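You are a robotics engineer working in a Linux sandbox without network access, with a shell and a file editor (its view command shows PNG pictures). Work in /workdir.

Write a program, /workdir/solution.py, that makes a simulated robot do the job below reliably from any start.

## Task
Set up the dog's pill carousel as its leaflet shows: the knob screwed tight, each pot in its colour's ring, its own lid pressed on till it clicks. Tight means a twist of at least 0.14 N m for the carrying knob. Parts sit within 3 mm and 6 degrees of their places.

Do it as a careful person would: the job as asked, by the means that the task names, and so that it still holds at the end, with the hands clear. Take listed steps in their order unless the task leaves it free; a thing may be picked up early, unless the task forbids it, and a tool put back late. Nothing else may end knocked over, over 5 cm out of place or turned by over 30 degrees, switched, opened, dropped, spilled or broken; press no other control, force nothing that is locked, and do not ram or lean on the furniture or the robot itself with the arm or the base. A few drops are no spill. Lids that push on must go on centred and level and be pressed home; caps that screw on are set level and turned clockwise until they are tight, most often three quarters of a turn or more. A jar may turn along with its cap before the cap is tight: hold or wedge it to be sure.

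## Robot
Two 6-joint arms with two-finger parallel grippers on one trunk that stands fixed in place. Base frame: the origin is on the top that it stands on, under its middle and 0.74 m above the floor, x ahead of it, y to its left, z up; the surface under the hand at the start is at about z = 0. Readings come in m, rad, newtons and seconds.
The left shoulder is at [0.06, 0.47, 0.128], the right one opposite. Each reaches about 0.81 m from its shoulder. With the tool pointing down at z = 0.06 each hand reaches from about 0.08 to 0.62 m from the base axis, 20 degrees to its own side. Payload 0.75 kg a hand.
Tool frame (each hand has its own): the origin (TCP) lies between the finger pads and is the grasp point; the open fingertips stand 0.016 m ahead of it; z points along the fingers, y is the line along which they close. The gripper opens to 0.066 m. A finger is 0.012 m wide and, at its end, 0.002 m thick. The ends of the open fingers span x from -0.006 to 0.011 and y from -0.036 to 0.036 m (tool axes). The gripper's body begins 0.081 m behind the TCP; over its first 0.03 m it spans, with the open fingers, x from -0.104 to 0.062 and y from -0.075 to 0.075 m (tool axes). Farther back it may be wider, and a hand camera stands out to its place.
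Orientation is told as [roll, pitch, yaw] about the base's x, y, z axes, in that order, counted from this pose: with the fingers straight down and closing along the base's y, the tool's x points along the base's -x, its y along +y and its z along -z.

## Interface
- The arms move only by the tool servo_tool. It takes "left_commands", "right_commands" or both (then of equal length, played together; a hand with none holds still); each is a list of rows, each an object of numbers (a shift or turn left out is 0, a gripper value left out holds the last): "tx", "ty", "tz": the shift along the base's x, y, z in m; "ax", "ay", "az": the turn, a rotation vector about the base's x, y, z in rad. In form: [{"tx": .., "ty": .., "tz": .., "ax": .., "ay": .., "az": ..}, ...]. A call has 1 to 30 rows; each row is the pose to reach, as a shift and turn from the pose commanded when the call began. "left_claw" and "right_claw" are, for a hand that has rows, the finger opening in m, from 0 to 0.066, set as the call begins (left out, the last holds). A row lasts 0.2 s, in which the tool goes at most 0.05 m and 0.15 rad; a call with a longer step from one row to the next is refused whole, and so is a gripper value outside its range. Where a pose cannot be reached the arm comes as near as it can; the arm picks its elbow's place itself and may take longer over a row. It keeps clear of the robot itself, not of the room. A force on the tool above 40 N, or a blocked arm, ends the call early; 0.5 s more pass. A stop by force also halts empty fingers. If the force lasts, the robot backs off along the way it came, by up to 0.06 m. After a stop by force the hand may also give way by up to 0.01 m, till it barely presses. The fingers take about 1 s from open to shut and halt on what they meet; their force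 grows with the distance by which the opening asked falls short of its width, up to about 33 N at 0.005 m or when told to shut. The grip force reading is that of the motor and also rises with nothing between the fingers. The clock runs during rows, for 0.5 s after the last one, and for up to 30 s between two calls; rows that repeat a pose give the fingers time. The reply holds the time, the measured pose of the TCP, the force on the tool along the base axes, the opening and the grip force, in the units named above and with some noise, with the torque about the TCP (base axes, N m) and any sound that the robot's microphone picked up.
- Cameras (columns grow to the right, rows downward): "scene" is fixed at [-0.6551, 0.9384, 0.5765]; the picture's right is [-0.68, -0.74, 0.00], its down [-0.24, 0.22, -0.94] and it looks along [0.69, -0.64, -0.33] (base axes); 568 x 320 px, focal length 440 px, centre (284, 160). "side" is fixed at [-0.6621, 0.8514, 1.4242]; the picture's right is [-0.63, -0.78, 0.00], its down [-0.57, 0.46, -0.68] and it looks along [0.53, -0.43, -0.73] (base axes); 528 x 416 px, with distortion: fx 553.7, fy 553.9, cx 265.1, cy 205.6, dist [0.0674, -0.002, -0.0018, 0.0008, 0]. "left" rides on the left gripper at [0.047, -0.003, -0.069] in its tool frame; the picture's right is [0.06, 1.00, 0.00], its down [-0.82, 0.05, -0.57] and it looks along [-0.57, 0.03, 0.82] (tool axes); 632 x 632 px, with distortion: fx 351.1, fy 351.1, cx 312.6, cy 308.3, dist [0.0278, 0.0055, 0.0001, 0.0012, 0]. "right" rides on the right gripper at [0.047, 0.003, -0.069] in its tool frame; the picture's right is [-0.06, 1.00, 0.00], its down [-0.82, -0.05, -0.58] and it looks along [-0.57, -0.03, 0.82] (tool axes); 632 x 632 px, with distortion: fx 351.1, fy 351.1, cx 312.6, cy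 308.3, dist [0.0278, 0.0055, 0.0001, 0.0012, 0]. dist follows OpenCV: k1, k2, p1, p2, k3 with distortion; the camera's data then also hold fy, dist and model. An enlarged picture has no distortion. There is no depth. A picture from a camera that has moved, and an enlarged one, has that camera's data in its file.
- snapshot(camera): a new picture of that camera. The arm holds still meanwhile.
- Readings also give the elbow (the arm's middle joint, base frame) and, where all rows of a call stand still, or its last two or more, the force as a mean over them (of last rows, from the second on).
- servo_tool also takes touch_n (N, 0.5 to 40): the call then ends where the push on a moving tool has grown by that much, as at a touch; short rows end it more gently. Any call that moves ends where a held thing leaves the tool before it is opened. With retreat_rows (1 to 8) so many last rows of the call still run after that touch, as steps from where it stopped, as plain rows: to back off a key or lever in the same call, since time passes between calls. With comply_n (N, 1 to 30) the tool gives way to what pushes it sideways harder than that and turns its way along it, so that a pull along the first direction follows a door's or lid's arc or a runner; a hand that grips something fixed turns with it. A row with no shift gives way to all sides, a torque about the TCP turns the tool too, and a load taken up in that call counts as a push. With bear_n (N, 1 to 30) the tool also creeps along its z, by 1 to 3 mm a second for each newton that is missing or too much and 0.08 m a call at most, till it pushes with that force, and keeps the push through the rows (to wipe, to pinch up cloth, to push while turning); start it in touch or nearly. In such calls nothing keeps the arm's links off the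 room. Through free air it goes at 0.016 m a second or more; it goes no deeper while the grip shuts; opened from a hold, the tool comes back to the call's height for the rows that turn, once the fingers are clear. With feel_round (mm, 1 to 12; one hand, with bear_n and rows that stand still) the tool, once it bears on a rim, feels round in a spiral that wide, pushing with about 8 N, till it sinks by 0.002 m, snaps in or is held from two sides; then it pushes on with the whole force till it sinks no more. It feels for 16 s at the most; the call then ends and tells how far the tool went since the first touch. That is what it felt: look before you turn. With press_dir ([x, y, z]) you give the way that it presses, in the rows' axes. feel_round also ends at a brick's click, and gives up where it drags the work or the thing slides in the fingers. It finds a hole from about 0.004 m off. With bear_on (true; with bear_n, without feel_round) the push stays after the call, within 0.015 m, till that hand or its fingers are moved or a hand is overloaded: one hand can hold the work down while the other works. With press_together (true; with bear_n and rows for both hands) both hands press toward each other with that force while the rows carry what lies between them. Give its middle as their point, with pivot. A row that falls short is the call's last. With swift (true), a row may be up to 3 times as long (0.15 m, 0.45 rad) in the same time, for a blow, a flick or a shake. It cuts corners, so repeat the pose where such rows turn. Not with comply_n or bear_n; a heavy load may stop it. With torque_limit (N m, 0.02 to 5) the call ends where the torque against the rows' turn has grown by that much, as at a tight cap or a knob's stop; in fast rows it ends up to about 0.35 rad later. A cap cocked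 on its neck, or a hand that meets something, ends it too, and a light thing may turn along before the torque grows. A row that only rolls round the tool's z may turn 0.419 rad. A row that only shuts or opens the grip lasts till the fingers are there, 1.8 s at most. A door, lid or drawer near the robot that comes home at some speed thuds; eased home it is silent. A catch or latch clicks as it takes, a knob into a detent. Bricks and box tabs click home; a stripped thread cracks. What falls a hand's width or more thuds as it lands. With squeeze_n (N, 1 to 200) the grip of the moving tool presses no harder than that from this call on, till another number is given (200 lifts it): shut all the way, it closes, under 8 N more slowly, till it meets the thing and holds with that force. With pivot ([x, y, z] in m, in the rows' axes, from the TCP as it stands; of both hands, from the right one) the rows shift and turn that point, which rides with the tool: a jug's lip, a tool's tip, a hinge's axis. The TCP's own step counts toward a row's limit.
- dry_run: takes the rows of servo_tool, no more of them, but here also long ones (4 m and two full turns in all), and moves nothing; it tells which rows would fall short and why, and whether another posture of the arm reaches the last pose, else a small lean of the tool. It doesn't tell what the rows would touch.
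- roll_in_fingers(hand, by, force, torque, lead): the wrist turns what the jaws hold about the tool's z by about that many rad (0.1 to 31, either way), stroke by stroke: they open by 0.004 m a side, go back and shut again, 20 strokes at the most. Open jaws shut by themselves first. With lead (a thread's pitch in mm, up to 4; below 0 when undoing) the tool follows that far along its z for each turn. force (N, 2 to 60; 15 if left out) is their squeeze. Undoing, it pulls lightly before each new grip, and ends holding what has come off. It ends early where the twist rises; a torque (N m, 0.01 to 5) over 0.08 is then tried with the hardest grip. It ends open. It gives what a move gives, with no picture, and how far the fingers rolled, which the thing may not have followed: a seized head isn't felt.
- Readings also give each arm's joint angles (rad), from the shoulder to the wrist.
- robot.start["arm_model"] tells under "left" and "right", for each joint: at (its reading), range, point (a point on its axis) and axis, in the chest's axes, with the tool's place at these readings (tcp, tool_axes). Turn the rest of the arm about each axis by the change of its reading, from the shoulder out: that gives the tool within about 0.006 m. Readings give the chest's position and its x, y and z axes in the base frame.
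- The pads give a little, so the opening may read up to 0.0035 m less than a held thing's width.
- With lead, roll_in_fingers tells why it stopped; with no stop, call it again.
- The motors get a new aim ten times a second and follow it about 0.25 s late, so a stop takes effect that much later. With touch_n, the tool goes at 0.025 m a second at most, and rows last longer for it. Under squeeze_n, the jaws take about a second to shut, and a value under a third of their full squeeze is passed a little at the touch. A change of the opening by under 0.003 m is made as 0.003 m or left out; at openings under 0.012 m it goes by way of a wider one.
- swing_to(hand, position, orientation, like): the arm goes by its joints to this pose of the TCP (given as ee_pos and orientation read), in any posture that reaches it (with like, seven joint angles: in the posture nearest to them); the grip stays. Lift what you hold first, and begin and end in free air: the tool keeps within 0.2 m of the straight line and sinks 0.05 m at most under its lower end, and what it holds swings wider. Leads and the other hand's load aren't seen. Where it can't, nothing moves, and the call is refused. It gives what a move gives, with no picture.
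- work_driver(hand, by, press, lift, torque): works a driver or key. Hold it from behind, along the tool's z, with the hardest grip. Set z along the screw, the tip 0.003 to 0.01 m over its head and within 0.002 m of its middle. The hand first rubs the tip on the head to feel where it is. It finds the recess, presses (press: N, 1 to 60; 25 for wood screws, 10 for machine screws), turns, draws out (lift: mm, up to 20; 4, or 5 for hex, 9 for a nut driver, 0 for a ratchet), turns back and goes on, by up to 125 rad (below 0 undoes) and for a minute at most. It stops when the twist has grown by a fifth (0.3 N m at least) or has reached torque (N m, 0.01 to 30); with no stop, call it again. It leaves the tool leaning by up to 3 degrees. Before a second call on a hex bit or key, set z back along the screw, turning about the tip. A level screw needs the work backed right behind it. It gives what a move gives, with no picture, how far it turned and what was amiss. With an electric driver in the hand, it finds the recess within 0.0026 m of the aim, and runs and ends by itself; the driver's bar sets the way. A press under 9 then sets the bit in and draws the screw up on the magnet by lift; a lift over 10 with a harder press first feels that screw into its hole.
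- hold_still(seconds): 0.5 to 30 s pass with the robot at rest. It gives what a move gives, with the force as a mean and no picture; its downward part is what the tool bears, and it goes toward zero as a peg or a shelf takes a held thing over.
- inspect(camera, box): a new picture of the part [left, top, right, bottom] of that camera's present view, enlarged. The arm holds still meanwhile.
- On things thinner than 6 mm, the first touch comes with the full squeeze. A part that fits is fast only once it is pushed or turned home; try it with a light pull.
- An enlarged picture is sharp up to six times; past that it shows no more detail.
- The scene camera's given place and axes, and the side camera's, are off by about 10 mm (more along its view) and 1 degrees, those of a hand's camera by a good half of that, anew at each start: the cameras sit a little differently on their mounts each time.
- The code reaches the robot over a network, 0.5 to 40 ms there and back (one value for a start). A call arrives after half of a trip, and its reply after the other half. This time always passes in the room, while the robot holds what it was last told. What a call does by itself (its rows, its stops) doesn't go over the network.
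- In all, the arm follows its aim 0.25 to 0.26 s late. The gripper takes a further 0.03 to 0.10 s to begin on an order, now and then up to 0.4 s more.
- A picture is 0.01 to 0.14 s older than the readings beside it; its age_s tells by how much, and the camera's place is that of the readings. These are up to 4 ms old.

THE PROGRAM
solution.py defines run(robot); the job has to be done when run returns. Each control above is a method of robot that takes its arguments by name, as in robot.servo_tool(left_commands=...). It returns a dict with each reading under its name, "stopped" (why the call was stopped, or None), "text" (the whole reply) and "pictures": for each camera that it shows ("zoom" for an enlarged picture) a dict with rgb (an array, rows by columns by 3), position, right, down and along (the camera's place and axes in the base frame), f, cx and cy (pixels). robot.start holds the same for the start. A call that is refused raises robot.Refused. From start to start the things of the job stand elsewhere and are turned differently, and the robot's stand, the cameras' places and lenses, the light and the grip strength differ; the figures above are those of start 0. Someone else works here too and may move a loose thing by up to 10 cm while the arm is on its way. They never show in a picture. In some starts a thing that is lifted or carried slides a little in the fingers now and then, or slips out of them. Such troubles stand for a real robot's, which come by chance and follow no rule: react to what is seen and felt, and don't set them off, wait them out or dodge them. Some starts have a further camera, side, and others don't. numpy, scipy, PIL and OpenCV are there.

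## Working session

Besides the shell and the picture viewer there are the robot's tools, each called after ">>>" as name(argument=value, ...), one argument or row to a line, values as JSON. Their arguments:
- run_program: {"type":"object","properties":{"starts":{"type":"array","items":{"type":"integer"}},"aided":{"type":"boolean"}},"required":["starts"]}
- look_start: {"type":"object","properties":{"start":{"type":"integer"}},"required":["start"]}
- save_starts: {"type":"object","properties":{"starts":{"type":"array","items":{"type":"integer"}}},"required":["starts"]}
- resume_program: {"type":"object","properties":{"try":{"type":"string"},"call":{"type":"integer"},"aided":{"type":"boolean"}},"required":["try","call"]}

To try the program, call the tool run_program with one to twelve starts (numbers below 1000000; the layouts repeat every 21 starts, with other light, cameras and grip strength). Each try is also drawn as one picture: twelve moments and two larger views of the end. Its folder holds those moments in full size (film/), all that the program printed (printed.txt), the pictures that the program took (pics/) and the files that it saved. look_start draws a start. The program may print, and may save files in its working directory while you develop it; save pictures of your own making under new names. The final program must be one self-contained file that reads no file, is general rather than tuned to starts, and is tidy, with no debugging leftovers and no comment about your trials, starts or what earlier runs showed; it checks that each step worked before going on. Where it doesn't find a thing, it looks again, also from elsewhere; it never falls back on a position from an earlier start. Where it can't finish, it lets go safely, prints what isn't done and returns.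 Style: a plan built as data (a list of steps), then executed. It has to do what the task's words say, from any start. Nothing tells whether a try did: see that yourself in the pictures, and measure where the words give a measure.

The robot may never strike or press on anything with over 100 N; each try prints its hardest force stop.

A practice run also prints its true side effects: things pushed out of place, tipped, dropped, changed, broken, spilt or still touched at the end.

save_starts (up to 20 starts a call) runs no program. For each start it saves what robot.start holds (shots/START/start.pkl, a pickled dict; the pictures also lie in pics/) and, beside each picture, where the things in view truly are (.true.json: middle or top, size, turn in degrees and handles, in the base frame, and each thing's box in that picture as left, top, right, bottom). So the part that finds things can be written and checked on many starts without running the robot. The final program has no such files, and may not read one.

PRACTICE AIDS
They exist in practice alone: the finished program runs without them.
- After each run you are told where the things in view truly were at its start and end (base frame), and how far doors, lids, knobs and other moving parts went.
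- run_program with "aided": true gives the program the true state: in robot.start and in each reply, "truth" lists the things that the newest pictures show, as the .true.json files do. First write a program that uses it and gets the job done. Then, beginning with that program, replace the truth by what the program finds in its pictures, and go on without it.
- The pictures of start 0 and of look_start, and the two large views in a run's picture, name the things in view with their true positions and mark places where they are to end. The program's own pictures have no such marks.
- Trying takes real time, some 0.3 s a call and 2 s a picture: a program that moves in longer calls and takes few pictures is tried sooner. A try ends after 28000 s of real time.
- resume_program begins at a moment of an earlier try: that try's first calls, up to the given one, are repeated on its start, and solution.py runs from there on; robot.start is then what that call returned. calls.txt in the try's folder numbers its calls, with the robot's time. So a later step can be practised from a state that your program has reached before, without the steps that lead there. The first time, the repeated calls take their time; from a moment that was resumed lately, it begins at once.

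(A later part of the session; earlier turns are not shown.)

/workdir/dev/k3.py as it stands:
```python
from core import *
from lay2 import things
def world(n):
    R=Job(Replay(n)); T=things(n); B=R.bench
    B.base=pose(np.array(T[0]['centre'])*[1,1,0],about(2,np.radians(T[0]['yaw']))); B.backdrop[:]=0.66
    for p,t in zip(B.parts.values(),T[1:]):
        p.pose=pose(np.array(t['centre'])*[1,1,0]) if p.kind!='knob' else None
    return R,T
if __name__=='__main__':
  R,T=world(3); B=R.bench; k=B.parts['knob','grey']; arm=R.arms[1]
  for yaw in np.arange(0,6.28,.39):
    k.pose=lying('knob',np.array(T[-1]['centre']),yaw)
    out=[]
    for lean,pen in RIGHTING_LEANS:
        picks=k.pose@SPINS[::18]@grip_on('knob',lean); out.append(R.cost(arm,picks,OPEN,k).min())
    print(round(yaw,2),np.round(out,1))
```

```bash
cd /workdir; cat src/p5*; cat src/p6*
```

```text
# ------------------------------------------------------------------------------ getting about

YAWS = np.arange(-np.pi, np.pi, np.pi / 18)
BASE_DOUBT = [0.02] * 3 + [0.1] * 3
# Where a hand looks from to cover its side of the table: azimuth and radius from the shoulder, height, lean.
SWEEP = np.array([(-0.3, 0.2, 0.27, 0.3), (0.35, 0.3, 0.3, 0.1), (0.95, 0.36, 0.28, 0.1),
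                  (0.8, 0.22, 0.27, 0.3), (1.6, 0.24, 0.27, 0.3)])


class Robot:
    """Both arms at the bench: moving clear of things, and looking for them."""

    def __init__(self, robot):
        self.arms = [Arm(robot, side) for side in ("left", "right")]
        self.bench = Bench([arm.shoulder for arm in self.arms])
        self.dice = np.random.default_rng(0)

    def other(self, arm):
        return self.arms[arm is self.arms[0]]

    def nearest_first(self, point):
        return sorted(self.arms, key=lambda arm: norm(point - arm.shoulder))

    def room(self, arm, tools):
        """Clearance of the hand and its load from things and from the layer over the table, at each tool pose."""
        points = [BODY_POINTS, both_fingers(arm.width)]
        if arm.load:
            points += [placed(arm.in_hand, rim_points(profile, 10)) for profile in SHAPES[arm.load.kind]]
        points = np.vstack(points)
        return np.minimum(self.bench.clearance(tools, points, [arm.load]), placed(tools, points)[..., 2].min(-1) - 0.02)

    def routes(self, arm, ends):
        """Joint paths between two tool poses: ever higher arcs, then detours by way of a third posture."""
        first, last = arm.inverse(ends)
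        for height in (0, 0.08, 0.11, 0.14, 0.18, 0.23):
            tops = arm.inverse(np.array([raised(end, max(height - end[2, 3], 0)) for end in ends]))
            yield np.array([first, *np.clip(tops, JOINT_LOW, JOINT_HIGH), last])
        for _ in range(80):
            tops = arm.inverse(np.array([raised(end, self.dice.uniform(0, 0.1)) for end in ends]))
            via = tops[0] + (tops[1] - tops[0]) * self.dice.random(6) + self.dice.normal(0, 0.15, 6)
            yield np.array([first, *np.clip([tops[0], via, tops[1]], JOINT_LOW, JOINT_HIGH), last])

    def travel(self, arm, goal):
        """Take the hand to a pose, by the first route that keeps clear of everything."""
        ends = np.array([arm.pose, goal])
        at_ends = self.room(arm, ends)
        best = (-np.inf, None)
        for k, route in enumerate(self.routes(arm, ends)):
            path = arm.spaced(route, 0.015)
            tools = arm.forward(path)
            away = norm((tools[:, None] - ends)[..., :2, 3], axis=2)
            spare = (self.room(arm, tools) - np.minimum((at_ends - 0.002 + 0.3 * away).min(1), 0.025)).min()
            best = max(best, (spare, path), key=lambda option: option[0])
            if spare >= 0:
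                break
        if k > 5: log('  route', k, round(best[0], 4), at_ends.round(3), arm.inverse(ends).round(2).tolist())
        if best[0] < -0.012:
            raise Trouble(f"the {arm.side} arm has no clear way")
        arm.follow(best[1][1:])

    def park(self, arm):
        """Lift the hand and swing it aside, out of the other arm's way."""
        goal = pose(arm.shoulder * [1, 1, 0] + [0.25, 0, 0.24], hand_axes(0, 0))
        if arm.miss(goal) > 0.04:
            self.travel(arm, goal)

    def viewpoints(self, arm, target, distances, leans):
        """Clear tool poses within reach, from which the target shows between the fingers."""
        ray = arm.camera[:3, :3] @ unit([0, -0.3, 1])
        yaw, lean, distance = (grid.ravel() for grid in np.meshgrid(YAWS[::2], leans, distances))
        axes = hand_axes(yaw, lean)
        tools = pose(target - (axes @ (arm.camera[:3, 3] + distance[:, None] * ray)[..., None])[..., 0], axes)
        tools = tools[arm.reaches(tools) & ((axes @ ray)[:, 2] < -0.6) & (tools[:, 2, 3] > 0.09)]
        return tools[self.room(arm, tools) > 0.025] if len(tools) else tools

    def sweep(self, arm, stray=0):
        """Pictures from high up that cover the arm's side of the table."""
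        self.park(self.other(arm))
        for azimuth, radius, height, lean in SWEEP + stray * self.dice.uniform(-1, 1, SWEEP.shape) * [0.3, 0.03, 0.02, 0.2]:
            axes = about(2, azimuth * arm.inward)
            self.travel(arm, pose(arm.shoulder * [1, 1, 0] + axes @ [radius, 0, height], axes @ hand_axes(0, lean)))
            yield arm.look()

    def views_of(self, point, distance, count):
        """Pictures of a place on the table from several sides, the handiest first."""
        arm = self.nearest_first(point)[0]
        self.park(self.other(arm))
        tools = self.viewpoints(arm, point * [1, 1, 0], [distance], (0.6, 0.4, 0.2, 0, -0.2))
        for _ in range(count):
            if len(tools):
                chosen = tools[norm(arm.inverse(tools) - arm.q, axis=1).argmin()]
                tools = tools[tools[:, :3, 1] @ chosen[:3, 1] < 0.3]
                self.travel(arm, chosen)
                yield arm.look()

    def search(self, point):
        """Pictures for finding a lost thing: of the place where it was, then of the whole table."""
        if point is not None:
            yield from self.views_of(point, 0.3, 3)
        for arm in self.arms if point is None else self.nearest_first(point):
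            yield from self.sweep(arm, stray=1)

    def find(self, part):
        for view in self.search(part.last_seen):
            fit = self.bench.spot(view, part)
            if fit:
                part.pose = fit.pose
                log('  found', part, part.middle.round(3), round(fit.support, 2))
                return
        raise Trouble(f"{part} is not to be seen")

    def spot_base(self, view):
        """Fit the base wherever it shows in the picture."""
        guess = view.search_base()
        fit = None if guess is None else view.fit(base_solids(), guess, BASE_DOUBT, 0.02)
        return fit if fit and fit.support > 0.35 and fit.count > 150 else None

    def find_base(self):
        for view in self.search(self.bench.base[:3, 3]):
            fit = self.spot_base(view)
            if fit:
                self.bench.move_base(level(fit.pose))
                log('  found base', fit.pose[:3, 3].round(3), round(fit.support, 2))
                return
        raise Trouble("the base is not to be seen")

    def calibrate(self, arm):
        """Look at the base from many postures, and solve for the arm's errors. Returns the base's pose."""
        self.park(self.other(arm))
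        sightings = []

        def note(view):
            fit = self.spot_base(view)
            if fit:
                sightings.append(sighting(view, fit))
                arm.errors, base, misfit = solve_errors(arm, sightings)
                self.bench.move_base(base)
                self.bench.map_table(view)
                log('calib', arm.side, round(fit.support, 2), round(misfit, 2), base[:2, 3].round(4), arm.q.round(2))
            return fit

        for _ in range(16):
            if not sightings:
                if not (note(arm.look()) or any(map(note, self.sweep(arm))) or any(map(note, self.sweep(arm, stray=1)))):
                    raise Trouble("the base is not to be seen")
            tools = self.viewpoints(arm, self.bench.base[:3, 3], (0.19, 0.25, 0.33), np.arange(-0.6, 0.9, 0.2))
            joints = arm.inverse(tools) * [1, 1, 1, 1, 1, 0.4]
            used = np.array([q for q, _, _ in sightings]) * [1, 1, 1, 1, 1, 0.4]
            self.travel(arm, tools[norm(joints[:, None] - used, axis=2).min(1).argmax()])
            if not note(arm.look()):
                any(map(note, self.sweep(arm)))
            if len(sightings) >= 9:
                arm.calibrated = True
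                return self.bench.base
        raise Trouble(f"the {arm.side} arm could not be calibrated")

    def agree(self, bases):
        """No arm can tell the offset of its own waist; choose both so that they see the base at one place."""
        def turned(offsets):
            return [pose(arm.shoulder, about(2, offset)) @ pose(-arm.shoulder) @ bases[arm]
                    for arm, offset in zip(self.arms, offsets)]

        def misfit(offsets):
            left, right = turned(offsets)
            return np.r_[untwist(inv(left) @ right)[[0, 1, 5]] / [0.001, 0.001, 0.004], offsets / ERROR_DOUBT[0]]

        best = least_squares(misfit, np.zeros(2))
        log('agree', best.x, best.cost)
        if best.cost > 15:
            return False
        for arm, offset in zip(self.arms, best.x):
            arm.errors[0] += offset
        self.bench.move_base(turned(best.x)[1])
        return True

    def calibrate_arms(self):
        """Calibrate each arm, and once more if they disagree, as they do when the base is moved in between."""
        bases = {}
        for arm in self.arms * 2:
            bases[arm] = self.calibrate(arm)
            if len(bases) == 2 and self.agree(bases):
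                return

    def survey(self):
        """Look the table over, and note where it is bare and where the loose parts are."""
        self.bench.bare[:] = 0
        best = {}
        for arm in self.arms[::-1]:
            for view in self.sweep(arm):
                self.bench.map_table(view)
                for key, part in self.bench.parts.items():
                    fit = None if part.seated else self.bench.spot(view, part)
                    if fit and fit.support * fit.count ** 0.25 > best.get(key, 0):
                        best[key], part.pose = fit.support * fit.count ** 0.25, fit.pose
        log(self.bench.base[:3, 3].round(4), [(str(p), None if p.pose is None else p.middle.round(3).tolist()) for p in self.bench.parts.values()])
# ------------------------------------------------------------------------------ handling

PAD = np.array([0.0, 0.0, 0.01])
HOVER = 0.045
GRIP_HEIGHT = {"pot": 0.022, "lid": 0.0085, "knob": 0.067}
GRIP_WIDTH = {"pot": 0.036, "lid": 0.0424, "knob": 0.0316}
SPINS = pose(rotation=about(2, YAWS))
HELD_DOUBT = [0.0015, 0.001, 0.004, 0.01, 0.06, 1e-4]


def leans_round(best, spread, step, weight):
    """Angles between a grip and its part's axis, each with a penalty that grows from the best one on."""
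    offsets = sorted(np.arange(-round(spread / step), round(spread / step) + 1) * step, key=abs)
    return [(way * (best + offset), weight * abs(offset)) for offset in offsets for way in ((-1, 1) if best else (1,))]


SEATING_LEANS = leans_round(0, 0.48, 0.08, 4)
STANDING_LEANS = leans_round(0, 0.88, 0.08, 4)
RIGHTING_LEANS = leans_round(1.0, 0.4, 0.1, 2)
LYING_LEANS = leans_round(np.pi / 2, 0.6, 0.15, 2)

Move = namedtuple("Move", "cost arm grip pick put seating")
NO_MOVE = Move(np.inf, None, None, None, None, False)


def cheapest(moves):
    return min(moves, key=lambda move: move.cost)


def spun(where):
    """A round part's pose, turned about its axis in every way in which it can be gripped there."""
    return where @ (SPINS if abs(where[2, 2]) > 0.9 else SPINS[::len(SPINS) // 2])


def grip_on(kind, lean):
    """The tool's pose in a part's frame; the fingers close along the part's y axis."""
    if kind == "knob":
        return pose(UP * GRIP_HEIGHT[kind], hand_axes(0, lean)) @ pose(-PAD)
    return pose(UP * (GRIP_HEIGHT[kind] + 0.007 * abs(np.sin(lean))), hand_axes(0, lean)) @ pose(-PAD - [TIP[0], 0, 0])


class Handler(Robot):
    """Choosing grips, and picking and putting parts by eye."""

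    def cost(self, arm, tools, opening, part):
        """How awkward each tool pose is for taking or leaving a part; infinite where it is impossible."""
        cost = np.full(len(tools), np.inf)
        good = arm.reaches(tools) & arm.reaches(raised(tools, 0.02)) & (placed(tools, BODY_POINTS)[..., 2].min(1) > 0.01)
        if good.any():
            tools, q = tools[good], arm.inverse(tools[good])
            body = np.minimum(self.bench.clearance(tools, BODY_POINTS, [part]), placed(tools, BODY_POINTS)[..., 2].min(1))
            fingers = self.bench.clearance(tools, both_fingers(opening), [part])
            cost[good] = np.where((body > 0.002) & (fingers > 0), 0, np.inf) + (
                3 * np.maximum(1 - body / 0.025, 0) ** 2 + 3 * np.maximum(1 - fingers / 0.008, 0) ** 2
                + 3 * np.maximum(0.75 - q[:, 2], 0) + 0.02 * q[:, 5] ** 2 + 2 * np.maximum(0.5 - q[:, 4], 0))
        return cost

    def put_cost(self, arm, puts, part, seating):
        """At a ring, the camera is best outside the base, from where it sees the other rings."""
        cost = self.cost(arm, puts, GRIP_WIDTH[part.kind] + (0.005 if seating else 0.02), part)
        if seating and part.kind != "knob":
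            cost += 0.5 - 0.5 * puts[:, :3, 0] @ self.bench.base[:3, :3] @ unit(part.seat[:3, 3] * [1, 1, 0])
        return cost

    def plan(self, arm, part, goals, leans, seating=False):
        """The easiest way for the arm to take the part and bring it to one of these poses."""
        best = NO_MOVE
        for lean, penalty in leans:
            if penalty < best.cost and len(goals):
                grip = grip_on(part.kind, lean)
                picks, puts = spun(part.pose) @ grip, np.vstack([spun(goal) for goal in goals]) @ grip
                taking = penalty + self.cost(arm, picks, OPEN, part)
                if taking.min() < best.cost:
                    leaving = self.put_cost(arm, puts, part, seating)
                    best = cheapest([best, Move(taking.min() + leaving.min(), arm, grip, picks[taking.argmin()],
                                                puts[leaving.argmin()], seating)])
        return best

    def stands(self, part, arms):
        """Poses in which the part can be stood on the table, within reach of these arms."""
        return pose(self.bench.free_spots(part, [arm.shoulder for arm in arms], RADIUS[part.kind]))

    def beds(self, part, arm):
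        """Poses in which the part can be laid on its side, such that the arm can stand it up from there."""
        return [lying(part.kind, spot, heading(spot - arm.shoulder) + angle)
                for spot in self.bench.free_spots(part, [arm.shoulder], 0.04) for angle in (-1.6, 1.6)]

    def choose(self, part, bother):
        """The part's next move: to its seat, or to where it is easier to take, if that is worth the bother."""
        seat = self.bench.base @ part.seat
        leans = SEATING_LEANS[:1] if part.kind == "knob" else SEATING_LEANS
        ideal = NO_MOVE
        for lean, penalty in leans:
            for arm in self.arms if penalty < ideal.cost else []:
                cost = penalty + self.put_cost(arm, spun(seat) @ grip_on(part.kind, lean), part, True).min()
                ideal = cheapest([ideal, NO_MOVE._replace(cost=cost, arm=arm)])
        if not ideal.arm:
            return NO_MOVE
        if tilt(part.pose) < 0.5:
            move = cheapest(self.plan(arm, part, [seat], leans, True) for arm in self.arms)
            if move.cost > ideal.cost + bother:
                other = cheapest(self.plan(arm, part, self.stands(part, [arm, ideal.arm]), STANDING_LEANS) for arm in self.arms)
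                move = other if other.cost + ideal.cost + bother < move.cost else move
            log('  ideal', ideal.arm.side, round(ideal.cost, 2))
            return move
        move = cheapest(self.plan(arm, part, self.stands(part, [arm, ideal.arm]), RIGHTING_LEANS) for arm in self.arms)
        if move.cost > 3 * bother:
            other = cheapest(self.plan(arm, part, self.beds(part, arm), LYING_LEANS) for arm in self.arms)
            move = other if other.cost + 3 * bother < move.cost else move
        return move

    def fetch(self, part):
        """Take a part in a grip that can seat it; it may have to be stood up or brought nearer first."""
        for bother in (0.8, 2, 4, 8):
            if part.pose is None:
                self.find(part)
            move = self.choose(part, bother)
            if not move.arm:
                break
            log(part, 'direct' if move.seating else 'relay', move.arm.side, round(move.cost, 2), 'lean', np.arctan2(-move.grip[0, 2], -move.grip[2, 2]).round(2), 'at', part.middle.round(3), 'to', move.put[:3, 3].round(3), 'q', move.arm.inverse(np.array([move.pick, move.put])).round(2).tolist(), 't', move.arm.reply['clock'])
            self.pick(part, move)
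            if move.seating:
                return move
            self.set_down(move.arm, move.put)
        part.lose()
        raise Trouble(f"there is no good grip on {part}")

    def refit(self, view, part, search):
        """Bring a loose part's pose up to date; it has to be about where it was."""
        fit = view.fit(part.solids(), part.pose, doubt_of(part.pose, 0.005), search, self.bench.solids([part]))
        log('  refit', round(fit.support, 2), fit.count, (untwist(inv(part.pose) @ fit.pose) * 1000).round(1))
        if fit.support < 0.35:
            fit = self.bench.spot(view, part)
            if not fit:
                part.lose()
                raise Trouble(f"{part} is not where it was")
            if norm(fit.pose[:3, 3] - part.pose[:3, 3]) > 0.015 or fit.pose[:3, 2] @ part.pose[:3, 2] < 0.95:
                part.pose = fit.pose
                raise Trouble(f"{part} has moved")
            fit = view.fit(part.solids(), pose(fit.pose[:3, 3], part.pose[:3, :3]), doubt_of(part.pose, 0.005), 0.003)
        part.pose = fit.pose

    def glance(self, view, without):
        """Note any other loose parts that show nearby in the picture, as they may have been moved."""
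        for part in self.bench.parts.values():
            fit = None if part.seated or part in without else self.bench.spot(view, part)
            if fit and fit.support > 0.65 and norm(fit.pose[:2, 3] - view.tool[:2, 3]) < 0.15:
                if part.pose is None or norm(fit.pose[:3, 3] - part.pose[:3, 3]) > 0.008: log('  glance', part, None if part.pose is None else part.pose[:3, 3].round(3), fit.pose[:3, 3].round(3), round(fit.support, 2))
                part.pose = fit.pose

    def pick(self, part, move):
        arm, relative = move.arm, inv(part.pose) @ move.pick
        self.park(self.other(arm))
        if arm.opening < OPEN:
            arm.claw(OPEN)
        self.travel(arm, raised(move.pick, HOVER))
        view = arm.look()
        self.refit(view, part, 0.012)
        self.glance(view, [part])
        if self.bench.clearance((part.pose @ relative)[None], both_fingers(OPEN), [part]) < -0.002:
            raise Trouble(f"something is in the way of {part}")
        arm.settle(raised(part.pose @ relative, 0.03), 0.004, 2)
        arm.slide(raised(part.pose @ relative, 0.005))
        self.refit(arm.look(), part, 0.004)
        arm.settle(part.pose @ relative, 0.001, 4)
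        log('  at grip', (untwist(inv(part.pose @ relative) @ arm.pose) * 1000).round(1))
        arm.claw(0, squeeze_n=200)
        if abs(arm.width - GRIP_WIDTH[part.kind] + 0.0015) > 0.004:
            raise Trouble(f"the fingers missed {part}")
        view = arm.look()
        self.refit(view, part, 0.003)
        arm.load, arm.in_hand = part, inv(view.tool) @ part.pose
        arm.slide(raised(arm.pose, 0.025))
        self.check_load(arm, arm.look())

    def check_load(self, arm, view):
        """Measure how the part lies in the fingers."""
        part = arm.load
        guess, others = view.tool @ arm.in_hand, self.bench.solids([part])
        fit = view.fit(part.solids(), guess, [1e-4] * 3 + [1e-3] * 3, 0.0005, others)
        loose = view.fit(part.solids(), guess, HELD_DOUBT, 0.004, others)
        log('  held', round(fit.support, 2), round(loose.support, 2), fit.count, (untwist(inv(guess) @ loose.pose) * 1000).round(1), arm.width)
        if loose.support > fit.support + 0.25:
            fit = loose
            arm.in_hand = inv(view.tool) @ fit.pose
            log('  SLID')
        part.pose = view.tool @ arm.in_hand
        if not self.holds(arm) or (fit.support < 0.15 and fit.count > 20):
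            raise Trouble(f"{part} has slipped")

    @staticmethod
    def holds(arm):
        return arm.load is not None and arm.width > GRIP_WIDTH[arm.load.kind] - 0.008

    def check_base(self, view, search=0.004):
        """Bring the base's pose up to date. It may have turned a little, but has to be about where it was."""
        others = [s for part in self.bench.parts.values() if part.pose is not None for s in part.solids(part.pose)]
        fit = view.fit(base_solids(), self.bench.base, [0.003, 0.003, 0.001, 0.004, 0.004, 0.02], search, others)
        log('  base', round(fit.support, 2), fit.count, (untwist(inv(self.bench.base) @ fit.pose) * 1000).round(1))
        if fit.support < 0.4:
            guesses = self.bench.base @ pose(rotation=about(2, np.linspace(-0.6, 0.3, 7)))
            fits = [view.fit(base_solids(), guess, [0.01, 0.01, 0.001, 0.004, 0.004, 0.1], 0.012, others) for guess in guesses]
            fit = max([fit] + fits, key=lambda option: option.support)
            log('  base again', round(fit.support, 2), fit.count, (untwist(inv(self.bench.base) @ fit.pose) * 1000).round(1))
        if fit.support < 0.28:
            raise Trouble("the base is not where it was")
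        self.bench.move_base(fit.pose)

    @staticmethod
    def aligned(arm, goal):
        """The tool pose, nearest to the present one, that brings the held part into the goal's place and axis."""
        now = arm.pose @ arm.in_hand
        return pose(goal[:3, 3], swing(now[:3, 2], goal[:3, 2]) @ now[:3, :3]) @ inv(arm.in_hand)

    @staticmethod
    def let_go(arm, opening):
        part, arm.load = arm.load, None
        part.pose = arm.pose @ arm.in_hand
        arm.relax()
        arm.claw(opening)
        arm.slide(raised(arm.pose, HOVER))

    def set_down(self, arm, put):
        """Put the held part on the table."""
        part = arm.load
        spot = resting(part.kind, put @ arm.in_hand)
        self.travel(arm, raised(put, 0.03))
        self.check_load(arm, arm.look())
        goal = self.aligned(arm, spot)
        arm.settle(raised(goal, 0.006), 0.002)
        arm.slide(raised(goal, -0.002), free=False)
        log('  down', (untwist(inv(goal) @ arm.pose) * 1000).round(1), arm.reply[arm.side + '_contact_force'])
        self.let_go(arm, OPEN)
        part.pose = resting(part.kind, part.pose)
```

```bash
cd /workdir; cat src/p7*; cat solution.py | head -80; cat dev/core.py; cat dev/plansim.py
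```

```text
# ------------------------------------------------------------------------------ the job

# How far above its place a part first meets its seat, and where it comes to rest before it is pressed or screwed.
ENTRY = {"pot": RING_TOP - BASE_TOP, "lid": LID_DEPTH, "knob": STUD_TOP - BASE_TOP}
REST = {"pot": 0.0, "lid": 0.002, "knob": 0.0073}
PITCH = 0.00125
ROLL_LIMIT = 2.7
TIGHT = 0.14
WRIST_FRICTION = 0.08
ATTEMPTS = 5


class Job(Handler):
    """The steps of the plan. Each checks its own result, and raises Trouble if that is not right."""

    def insert(self, part):
        """Fetch a part and lower it into its seat. Returns the arm, which still holds it."""
        move = self.fetch(part)
        arm, entry, rest = move.arm, ENTRY[part.kind], REST[part.kind]
        self.travel(arm, raised(move.put, entry + 0.035))
        self.line_up(arm, entry + 0.012, 0.003, search=0.012)
        for _ in range(3):
            goal = self.line_up(arm, entry + 0.003, 0.0008)
            arm.slide(raised(goal, max(entry - 0.006, rest - 0.001)), 0.004, free=False)
            log('  enter', ((arm.pose - goal)[:3, 3] * 1000).round(1), arm.reply[arm.side + '_contact_force'])
            arm.sink(7)
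            log('  rest', ((arm.pose - goal)[:3, 3] * 1000).round(1), arm.reply[arm.side + '_contact_force'])
            if (arm.pose - goal)[2, 3] > rest + 0.0015:
                arm.feel_in()
                log('  felt', ((arm.pose - goal)[:3, 3] * 1000).round(1), arm.reply[arm.side + '_contact_force'])
                arm.sink(7)
                log('  rest', ((arm.pose - goal)[:3, 3] * 1000).round(1), arm.reply[arm.side + '_contact_force'])
            if (arm.pose - goal)[2, 3] < rest + 0.002:
                return arm
            arm.slide(raised(arm.pose, entry + 0.008 - (arm.pose - goal)[2, 3]))
        raise Trouble(f"{part} does not go in")

    def line_up(self, arm, height, within, search=0.004):
        """Bring the held part that high over its seat, by eye. Returns the tool pose that seats it."""
        view = arm.look()
        self.check_load(arm, view)
        self.check_base(view, search)
        goal = self.aligned(arm, self.bench.base @ arm.load.seat)
        arm.settle(raised(goal, height), within, 5)
        log('  over', ((arm.pose - goal)[:3, 3] * 1000).round(1))
        return goal

    def offset(self, view, part):
        """How a seated part lies against its place, along and about its axes."""
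        self.check_base(view, 0.008)
        fit = view.fit(part.solids(), part.pose, [0.001, 0.001, 0.002, 0.03, 0.03, 1e-4], 0.003, self.bench.solids([part]))
        log('  seat', part, round(fit.support, 2), fit.count, (untwist(inv(self.bench.base @ part.seat) @ fit.pose) * 1000).round(1))
        if fit.support < 0.25:
            part.lose()
            raise Trouble(f"{part} is not in its place")
        return untwist(inv(self.bench.base @ part.seat) @ fit.pose)

    def release(self, arm, opening):
        part = arm.load
        self.let_go(arm, opening)
        part.seated = True
        self.bench.move_base(self.bench.base)

    # ---- the knob

    def start_knob(self, knob):
        """Set the knob on its stud and turn it far enough for the thread to take."""
        arm = self.insert(knob)
        knob.lift = REST["knob"]
        self.stroke(arm, knob, WRIST_FRICTION)
        self.release(arm, 0.05)
        knob.lift = self.offset(arm.look(), knob)[2]

    @staticmethod
    def screw(arm, knob, pace, count, **options):
        """Roll the wrist clockwise in so many rows, following the thread down. Tells whether it was stopped."""
        before = arm.command[5]
        rolls = np.unique(np.minimum(before + pace * np.arange(1, count + 1), ROLL_LIMIT))
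        rows = np.tile(arm.command, (len(rolls), 1))
        rows[:, 5] = rolls
        sinking = pose(np.outer(before - rolls, UP * PITCH / (2 * np.pi)))
        stopped = arm.servo(arm.inverse(sinking @ arm.forward(rows)), **options)["stopped"]
        knob.lift -= (arm.command[5] - before) * PITCH / (2 * np.pi)
        log('  turn', arm.q[5].round(2), arm.reply[arm.side + '_contact_force'], arm.reply[arm.side + '_moment'], 'lift', round(knob.lift * 1000, 1))
        return stopped

    def stroke(self, arm, knob, friction):
        """Turn the held knob to the end of the wrist's range; tells whether it got tight before that.

        Where the twist rises, it goes on in small steps. The knob is tight when the twist is well above
        what is asked, or stays above that for so long that the base must be turning along.
        """
        while arm.command[5] < ROLL_LIMIT - 0.01:
            if self.screw(arm, knob, 0.14 if knob.lift > 0.002 else 0.06, MOST_ROWS, torque_limit=0.2):
                twists = []
                while arm.command[5] < ROLL_LIMIT - 0.01 and (len(twists) < 6 or np.median(twists[-5:]) > TIGHT):
                    self.screw(arm, knob, 0.008, 2)
                    twists.append(arm.torque - friction)
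                    if twists[-1] > 2.5 * TIGHT or len(twists) > 45:
                        return True
        return False

    def tighten_knob(self, knob):
        arm, frictions = self.nearest_first(knob.middle)[0], [WRIST_FRICTION]
        self.park(self.other(arm))

        def grip():
            q = arm.inverse(knob.pose @ grip_on("knob", 0))
            return arm.forward(np.r_[q[:5], -ROLL_LIMIT])

        arm.claw(0.05)
        self.travel(arm, raised(grip(), 0.03))
        knob.lift = self.offset(arm.look(), knob)[2]
        for _ in range(14):
            self.bench.move_base(self.bench.base)
            arm.follow(arm.inverse(grip()), 0.045)
            frictions.append(abs(arm.torque))
            knob.lift = self.offset(arm.look(), knob)[2]
            arm.settle(grip(), 0.001, 3)
            arm.claw(0, squeeze_n=200)
            tight = self.stroke(arm, knob, max(np.median(frictions), WRIST_FRICTION))
            arm.relax()
            arm.claw(0.05)
            if tight:
                arm.slide(raised(arm.pose, 0.03))
                if self.offset(arm.look(), knob)[2] > 0.002:
                    raise Trouble("the knob jams above its seat")
                knob.lift = 0.0
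                return
        raise Trouble("the knob does not get tight")

    # ---- pots and lids

    def seat_pot(self, pot):
        arm = self.insert(pot)
        self.release(arm, GRIP_WIDTH["pot"] + 0.008)
        self.offset(arm.look(), pot)

    def close_lid(self, lid):
        arm = self.insert(lid)
        start = arm.pose
        for force in (12, 16, 20, 24):
            if "snap" in arm.heard or (start - arm.pose)[2, 3] > 0.004:
                break
            arm.press(force)
            log('  press', force, ((arm.pose - start)[:3, 3] * 1000).round(1), arm.reply[arm.side + '_contact_force'], arm.reply[arm.side + '_moment'])
        self.release(arm, GRIP_WIDTH["lid"] + 0.006)
        self.offset(arm.look(), lid)
        if "snap" not in arm.heard:
            self.push_home(arm, lid)

    def push_home(self, arm, lid):
        """Press on the middle of a lid with the shut fingertips until it clicks."""
        arm.claw(0)
        top = placed(lid.pose, np.array([UP * HEIGHT["lid"]]))[0]
        goal = pose(top, arm.pose[:3, :3]) @ pose(-TIP)
        arm.settle(raised(goal, 0.008), 0.001)
        arm.slide(raised(goal, -0.001), 0.004, free=False)
        for force in (10, 16, 22, 27, 32, 36):
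            if "snap" not in arm.heard:
                arm.press(force)
                log('  push', force, ((arm.pose - goal)[:3, 3] * 1000).round(1), arm.reply[arm.side + '_contact_force'], arm.reply[arm.side + '_moment'])
        arm.relax()
        arm.slide(raised(arm.pose, HOVER))
        arm.claw(OPEN)
        self.offset(arm.look(), lid)
        if "snap" not in arm.heard:
            log('  NO SNAP')

    # ---- running the plan

    def put_aside(self, arm):
        """Put what the hand holds on open table."""
        part = arm.load
        arm.slide(raised(arm.pose, 0.03))
        goals = list(self.stands(part, [arm])) + (self.beds(part, arm) if part.kind == "knob" else [])
        puts = np.vstack([spun(goal) for goal in goals]) @ inv(arm.in_hand)
        self.set_down(arm, puts[self.put_cost(arm, puts, part, False).argmin()])

    def recover(self):
        """After a trouble: put down what is still held, lift the hands clear and make sure of the base."""
        for arm in self.arms:
            arm.reset()
            if arm.load and not self.holds(arm):
                arm.load.pose = arm.pose @ arm.in_hand
                arm.load.lose()
                arm.load = None
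            if arm.load:
                self.put_aside(arm)
            elif arm.pose[2, 3] < 0.11:
                if arm.opening < arm.width:
                    arm.claw(min(arm.width + 0.008, OPEN))
                arm.slide(raised(arm.pose, 0.04))
            if arm.opening < OPEN:
                arm.claw(OPEN)
        if all(arm.calibrated for arm in self.arms):
            self.find_base()

    def perform(self, step, refused):
        """Do a step, recovering and trying again after each trouble; tells whether it got done."""
        parts = [self.bench.parts[step.part]] if step.part else []
        for attempt in range(ATTEMPTS):
            try:
                if attempt:
                    self.recover()
                for arm in self.arms:
                    arm.heard = ""
                step.action(self, *parts)
                return True
            except (Trouble, refused) as trouble:
                print(f"{step.name}: {trouble}")
                log('TROUBLE', step.name, trouble, max(arm.reply['clock'] for arm in self.arms))
        return False

    def wake(self):
        for arm in self.arms:
            arm.reset()

    def stand_back(self):
        for arm in self.arms:
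            self.park(arm)


Step = namedtuple("Step", "name action part needs")
KNOB = ("knob", "grey")
PLAN = [
    Step("take over the arms", Job.wake, None, None),
    Step("calibrate the arms", Job.calibrate_arms, None, None),
    Step("survey the table", Job.survey, None, "calibrate the arms"),
    Step("set the knob on its stud", Job.start_knob, KNOB, "survey the table"),
    Step("screw the knob tight", Job.tighten_knob, KNOB, "set the knob on its stud"),
    *(Step(f"seat the {c} pot", Job.seat_pot, ("pot", c), "survey the table") for c in COLOURS),
    *(Step(f"press the {c} lid on", Job.close_lid, ("lid", c), f"seat the {c} pot") for c in COLOURS),
    Step("take the hands clear", Job.stand_back, None, None),
]


def run(robot):
    job, undone = Job(robot), []
    for step in PLAN:
        if step.needs in undone or not job.perform(step, robot.Refused):
            undone.append(step.name)
    print("Not done: " + "; ".join(undone) if undone else "The pill carousel is set up.")
    log('END', undone)
import sys; sys.path.insert(0,'/workdir/dev')
from core import *
def run(robot):
    R=Job(robot); arm=R.arms[1]; arm.reset(); R.bench.backdrop[:]=0.8
    arm.follow(np.array([0,-0.16,1.7,0,1.6,0.]))
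    rng=np.random.default_rng(1); out=[]
    tests=[arm.forward(np.array([-0.33, -0.19, 2.51, 0.07, 0.92, 0.52]))]
    while len(tests)<500:
        r,az=rng.uniform(.1,.3),rng.uniform(-.6,1.7)
        t=pose(arm.shoulder*[1,1,0]+[r*np.cos(az),r*np.sin(az),rng.uniform(.017,.1)],hand_axes(rng.uniform(-3.14,3.14),rng.choice([0,rng.uniform(-1,1)])))
        if arm.reaches(t) and placed(t,BODY_POINTS)[:,2].min()>.01: tests.append(t)
    for k,t in enumerate(tests):
        q=arm.inverse(t); mid=np.r_[q[0],-0.16,1.7,0,1.6,q[5]]
        path=np.vstack([np.linspace(arm.command,mid,7)[1:],np.linspace(mid,q,9)[1:]])
        rows=steps(arm.forward(arm.command),arm.forward(path))
        try: r=robot.dry_run(right_commands=[dict(zip(ROW_KEYS,map(float,x))) for x in rows])
        except robot.Refused as e: r={'text':'REFUSED '+str(e)}
        if k<6: log(list(r),r['text'])
        out.append((q,r['text']))
    pickle.dump(out,open('dry.pkl','wb'))
import glob,pickle,time,os
_log=[None]
def log(*a):
    if os.path.basename(os.getcwd()) in('dev','workdir'): print(*a); return
    if _log[0] is None: _log[0]=open('out.txt','w')
    print(*a,file=_log[0],flush=True)
for _f in sorted(glob.glob('/workdir/src/p*.py')): exec(compile(open(_f).read(),_f,'exec'))
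np.set_printoptions(linewidth=200,suppress=True)
import json
def loadpic(f):
    p=json.load(open(f[:-4]+'.json')); p['rgb']=cv2.imread(f)[:,:,::-1].copy(); return p
class Replay:
    def __init__(s,n): s.start=pickle.load(open(f'/workdir/shots/{n}/start.pkl','rb')) if os.path.exists(f'/workdir/shots/{n}') else None
    def snapshot(s,camera): return {'pictures':{camera:s.pic}}
def overlay(v,solids,col=(0,255,255),im=None,k=1):
    if im is None: im=cv2.resize((v.image*255).astype(np.uint8),None,fx=k,fy=k,interpolation=cv2.INTER_CUBIC)
    for s in solids:
        p,_=v.outline(s)
        if len(p): cv2.polylines(im,[((v.pixels(p)*k+(k-1)/2)*16).round().astype(np.int32)],True,col,1,cv2.LINE_AA,4)
    return im
def truth(robot,arm):
    t=robot.snapshot(camera='side' if 'side' in robot.start['pictures'] else 'scene').get('truth'); return t
def ready(robot,cls,key):
    """calibrate + survey, cached per start"""
    R=cls(robot); f=f'/workdir/dev/cache_{key}.pkl'
    for a in R.arms: a.reset()
    if os.path.exists(f):
        errs,R.bench=pickle.load(open(f,'rb'))
        for a,e in zip(R.arms,errs): a.errors=e; a.calibrated=True
    else:
        bs=[]
        for a in R.arms: R.calibrate(a); bs.append(R.bench.base)
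        R.agree(bs); R.bench.bare[:]=0
        for a in R.arms[::-1]: R.survey(a)
        pickle.dump(([a.errors for a in R.arms],R.bench),open(f,'wb'))
        log(R.bench.base[:3,3].round(4),[(str(p),None if p.pose is None else p.middle.round(3).tolist()) for p in R.bench.parts.values()])
    return R
def startkey(robot):
    import hashlib
    return hashlib.md5(repr([robot.start[s+'_joint angles'] for s in('left','right')]).encode()).hexdigest()[:8]
def rep(arm,tag=''):
    r=arm.reply; s=arm.side
    ex={k:v for k,v in r.items() if k not in('text','pictures','truth','clock','stopped') and not k.startswith(('left','right','chest'))}
    log(' ',tag,'t',r['clock'],'p',(arm.pose[:3,3]*1000).round(1),'F',r[s+'_contact_force'],'M',r[s+'_moment'],'w',arm.width,r['stopped'],ex)
def resumed(robot,n,cls):
    """rebuild the controller at a resumed moment"""
    now=robot.start; R=cls(Replay(n)); 
    for a in R.arms: a.robot=robot; a.reply=now; a.command=a.read_q; a.calibrated=True
    return R
"""walk through the plan with true positions, teleporting the parts"""
from k3 import *
import sys,io,contextlib
for n in map(int,sys.argv[1:]):
    R,T=world(n); B=R.bench; k=B.parts['knob','grey']
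    k.pose=lying('knob',np.array(T[-1]['centre']),np.random.default_rng(n).uniform(0,6.28))
    out=[]; t0=time.time()
    for p in [k]+list(B.parts.values())[:14]:
        s=''
        for bother in (0.8,2,4,8):
            with contextlib.redirect_stdout(io.StringIO()): m=R.choose(p,bother)
            if not m.arm: s+='NONE'; break
            s+=m.arm.side[0].upper() if m.seating else m.arm.side[0]
            if m.seating:
                cl=B.clearance(m.put[None],both_fingers(GRIP_WIDTH[p.kind]+.005),[p])[0]
                s+=f'{m.cost:.1f}/{np.arctan2(-m.grip[0,2],-m.grip[2,2]):.2f}/{cl*1000:.0f}'.replace('/-0.00','/').replace('/0.00','/'); break
            if m.cost>1: s+=f'({m.cost:.1f})'
            p.pose=resting(p.kind,m.put@inv(m.grip))
        p.seated=True; B.move_base(B.base); out.append(s)
    print(n,' '.join(out),round(time.time()-t0))
```

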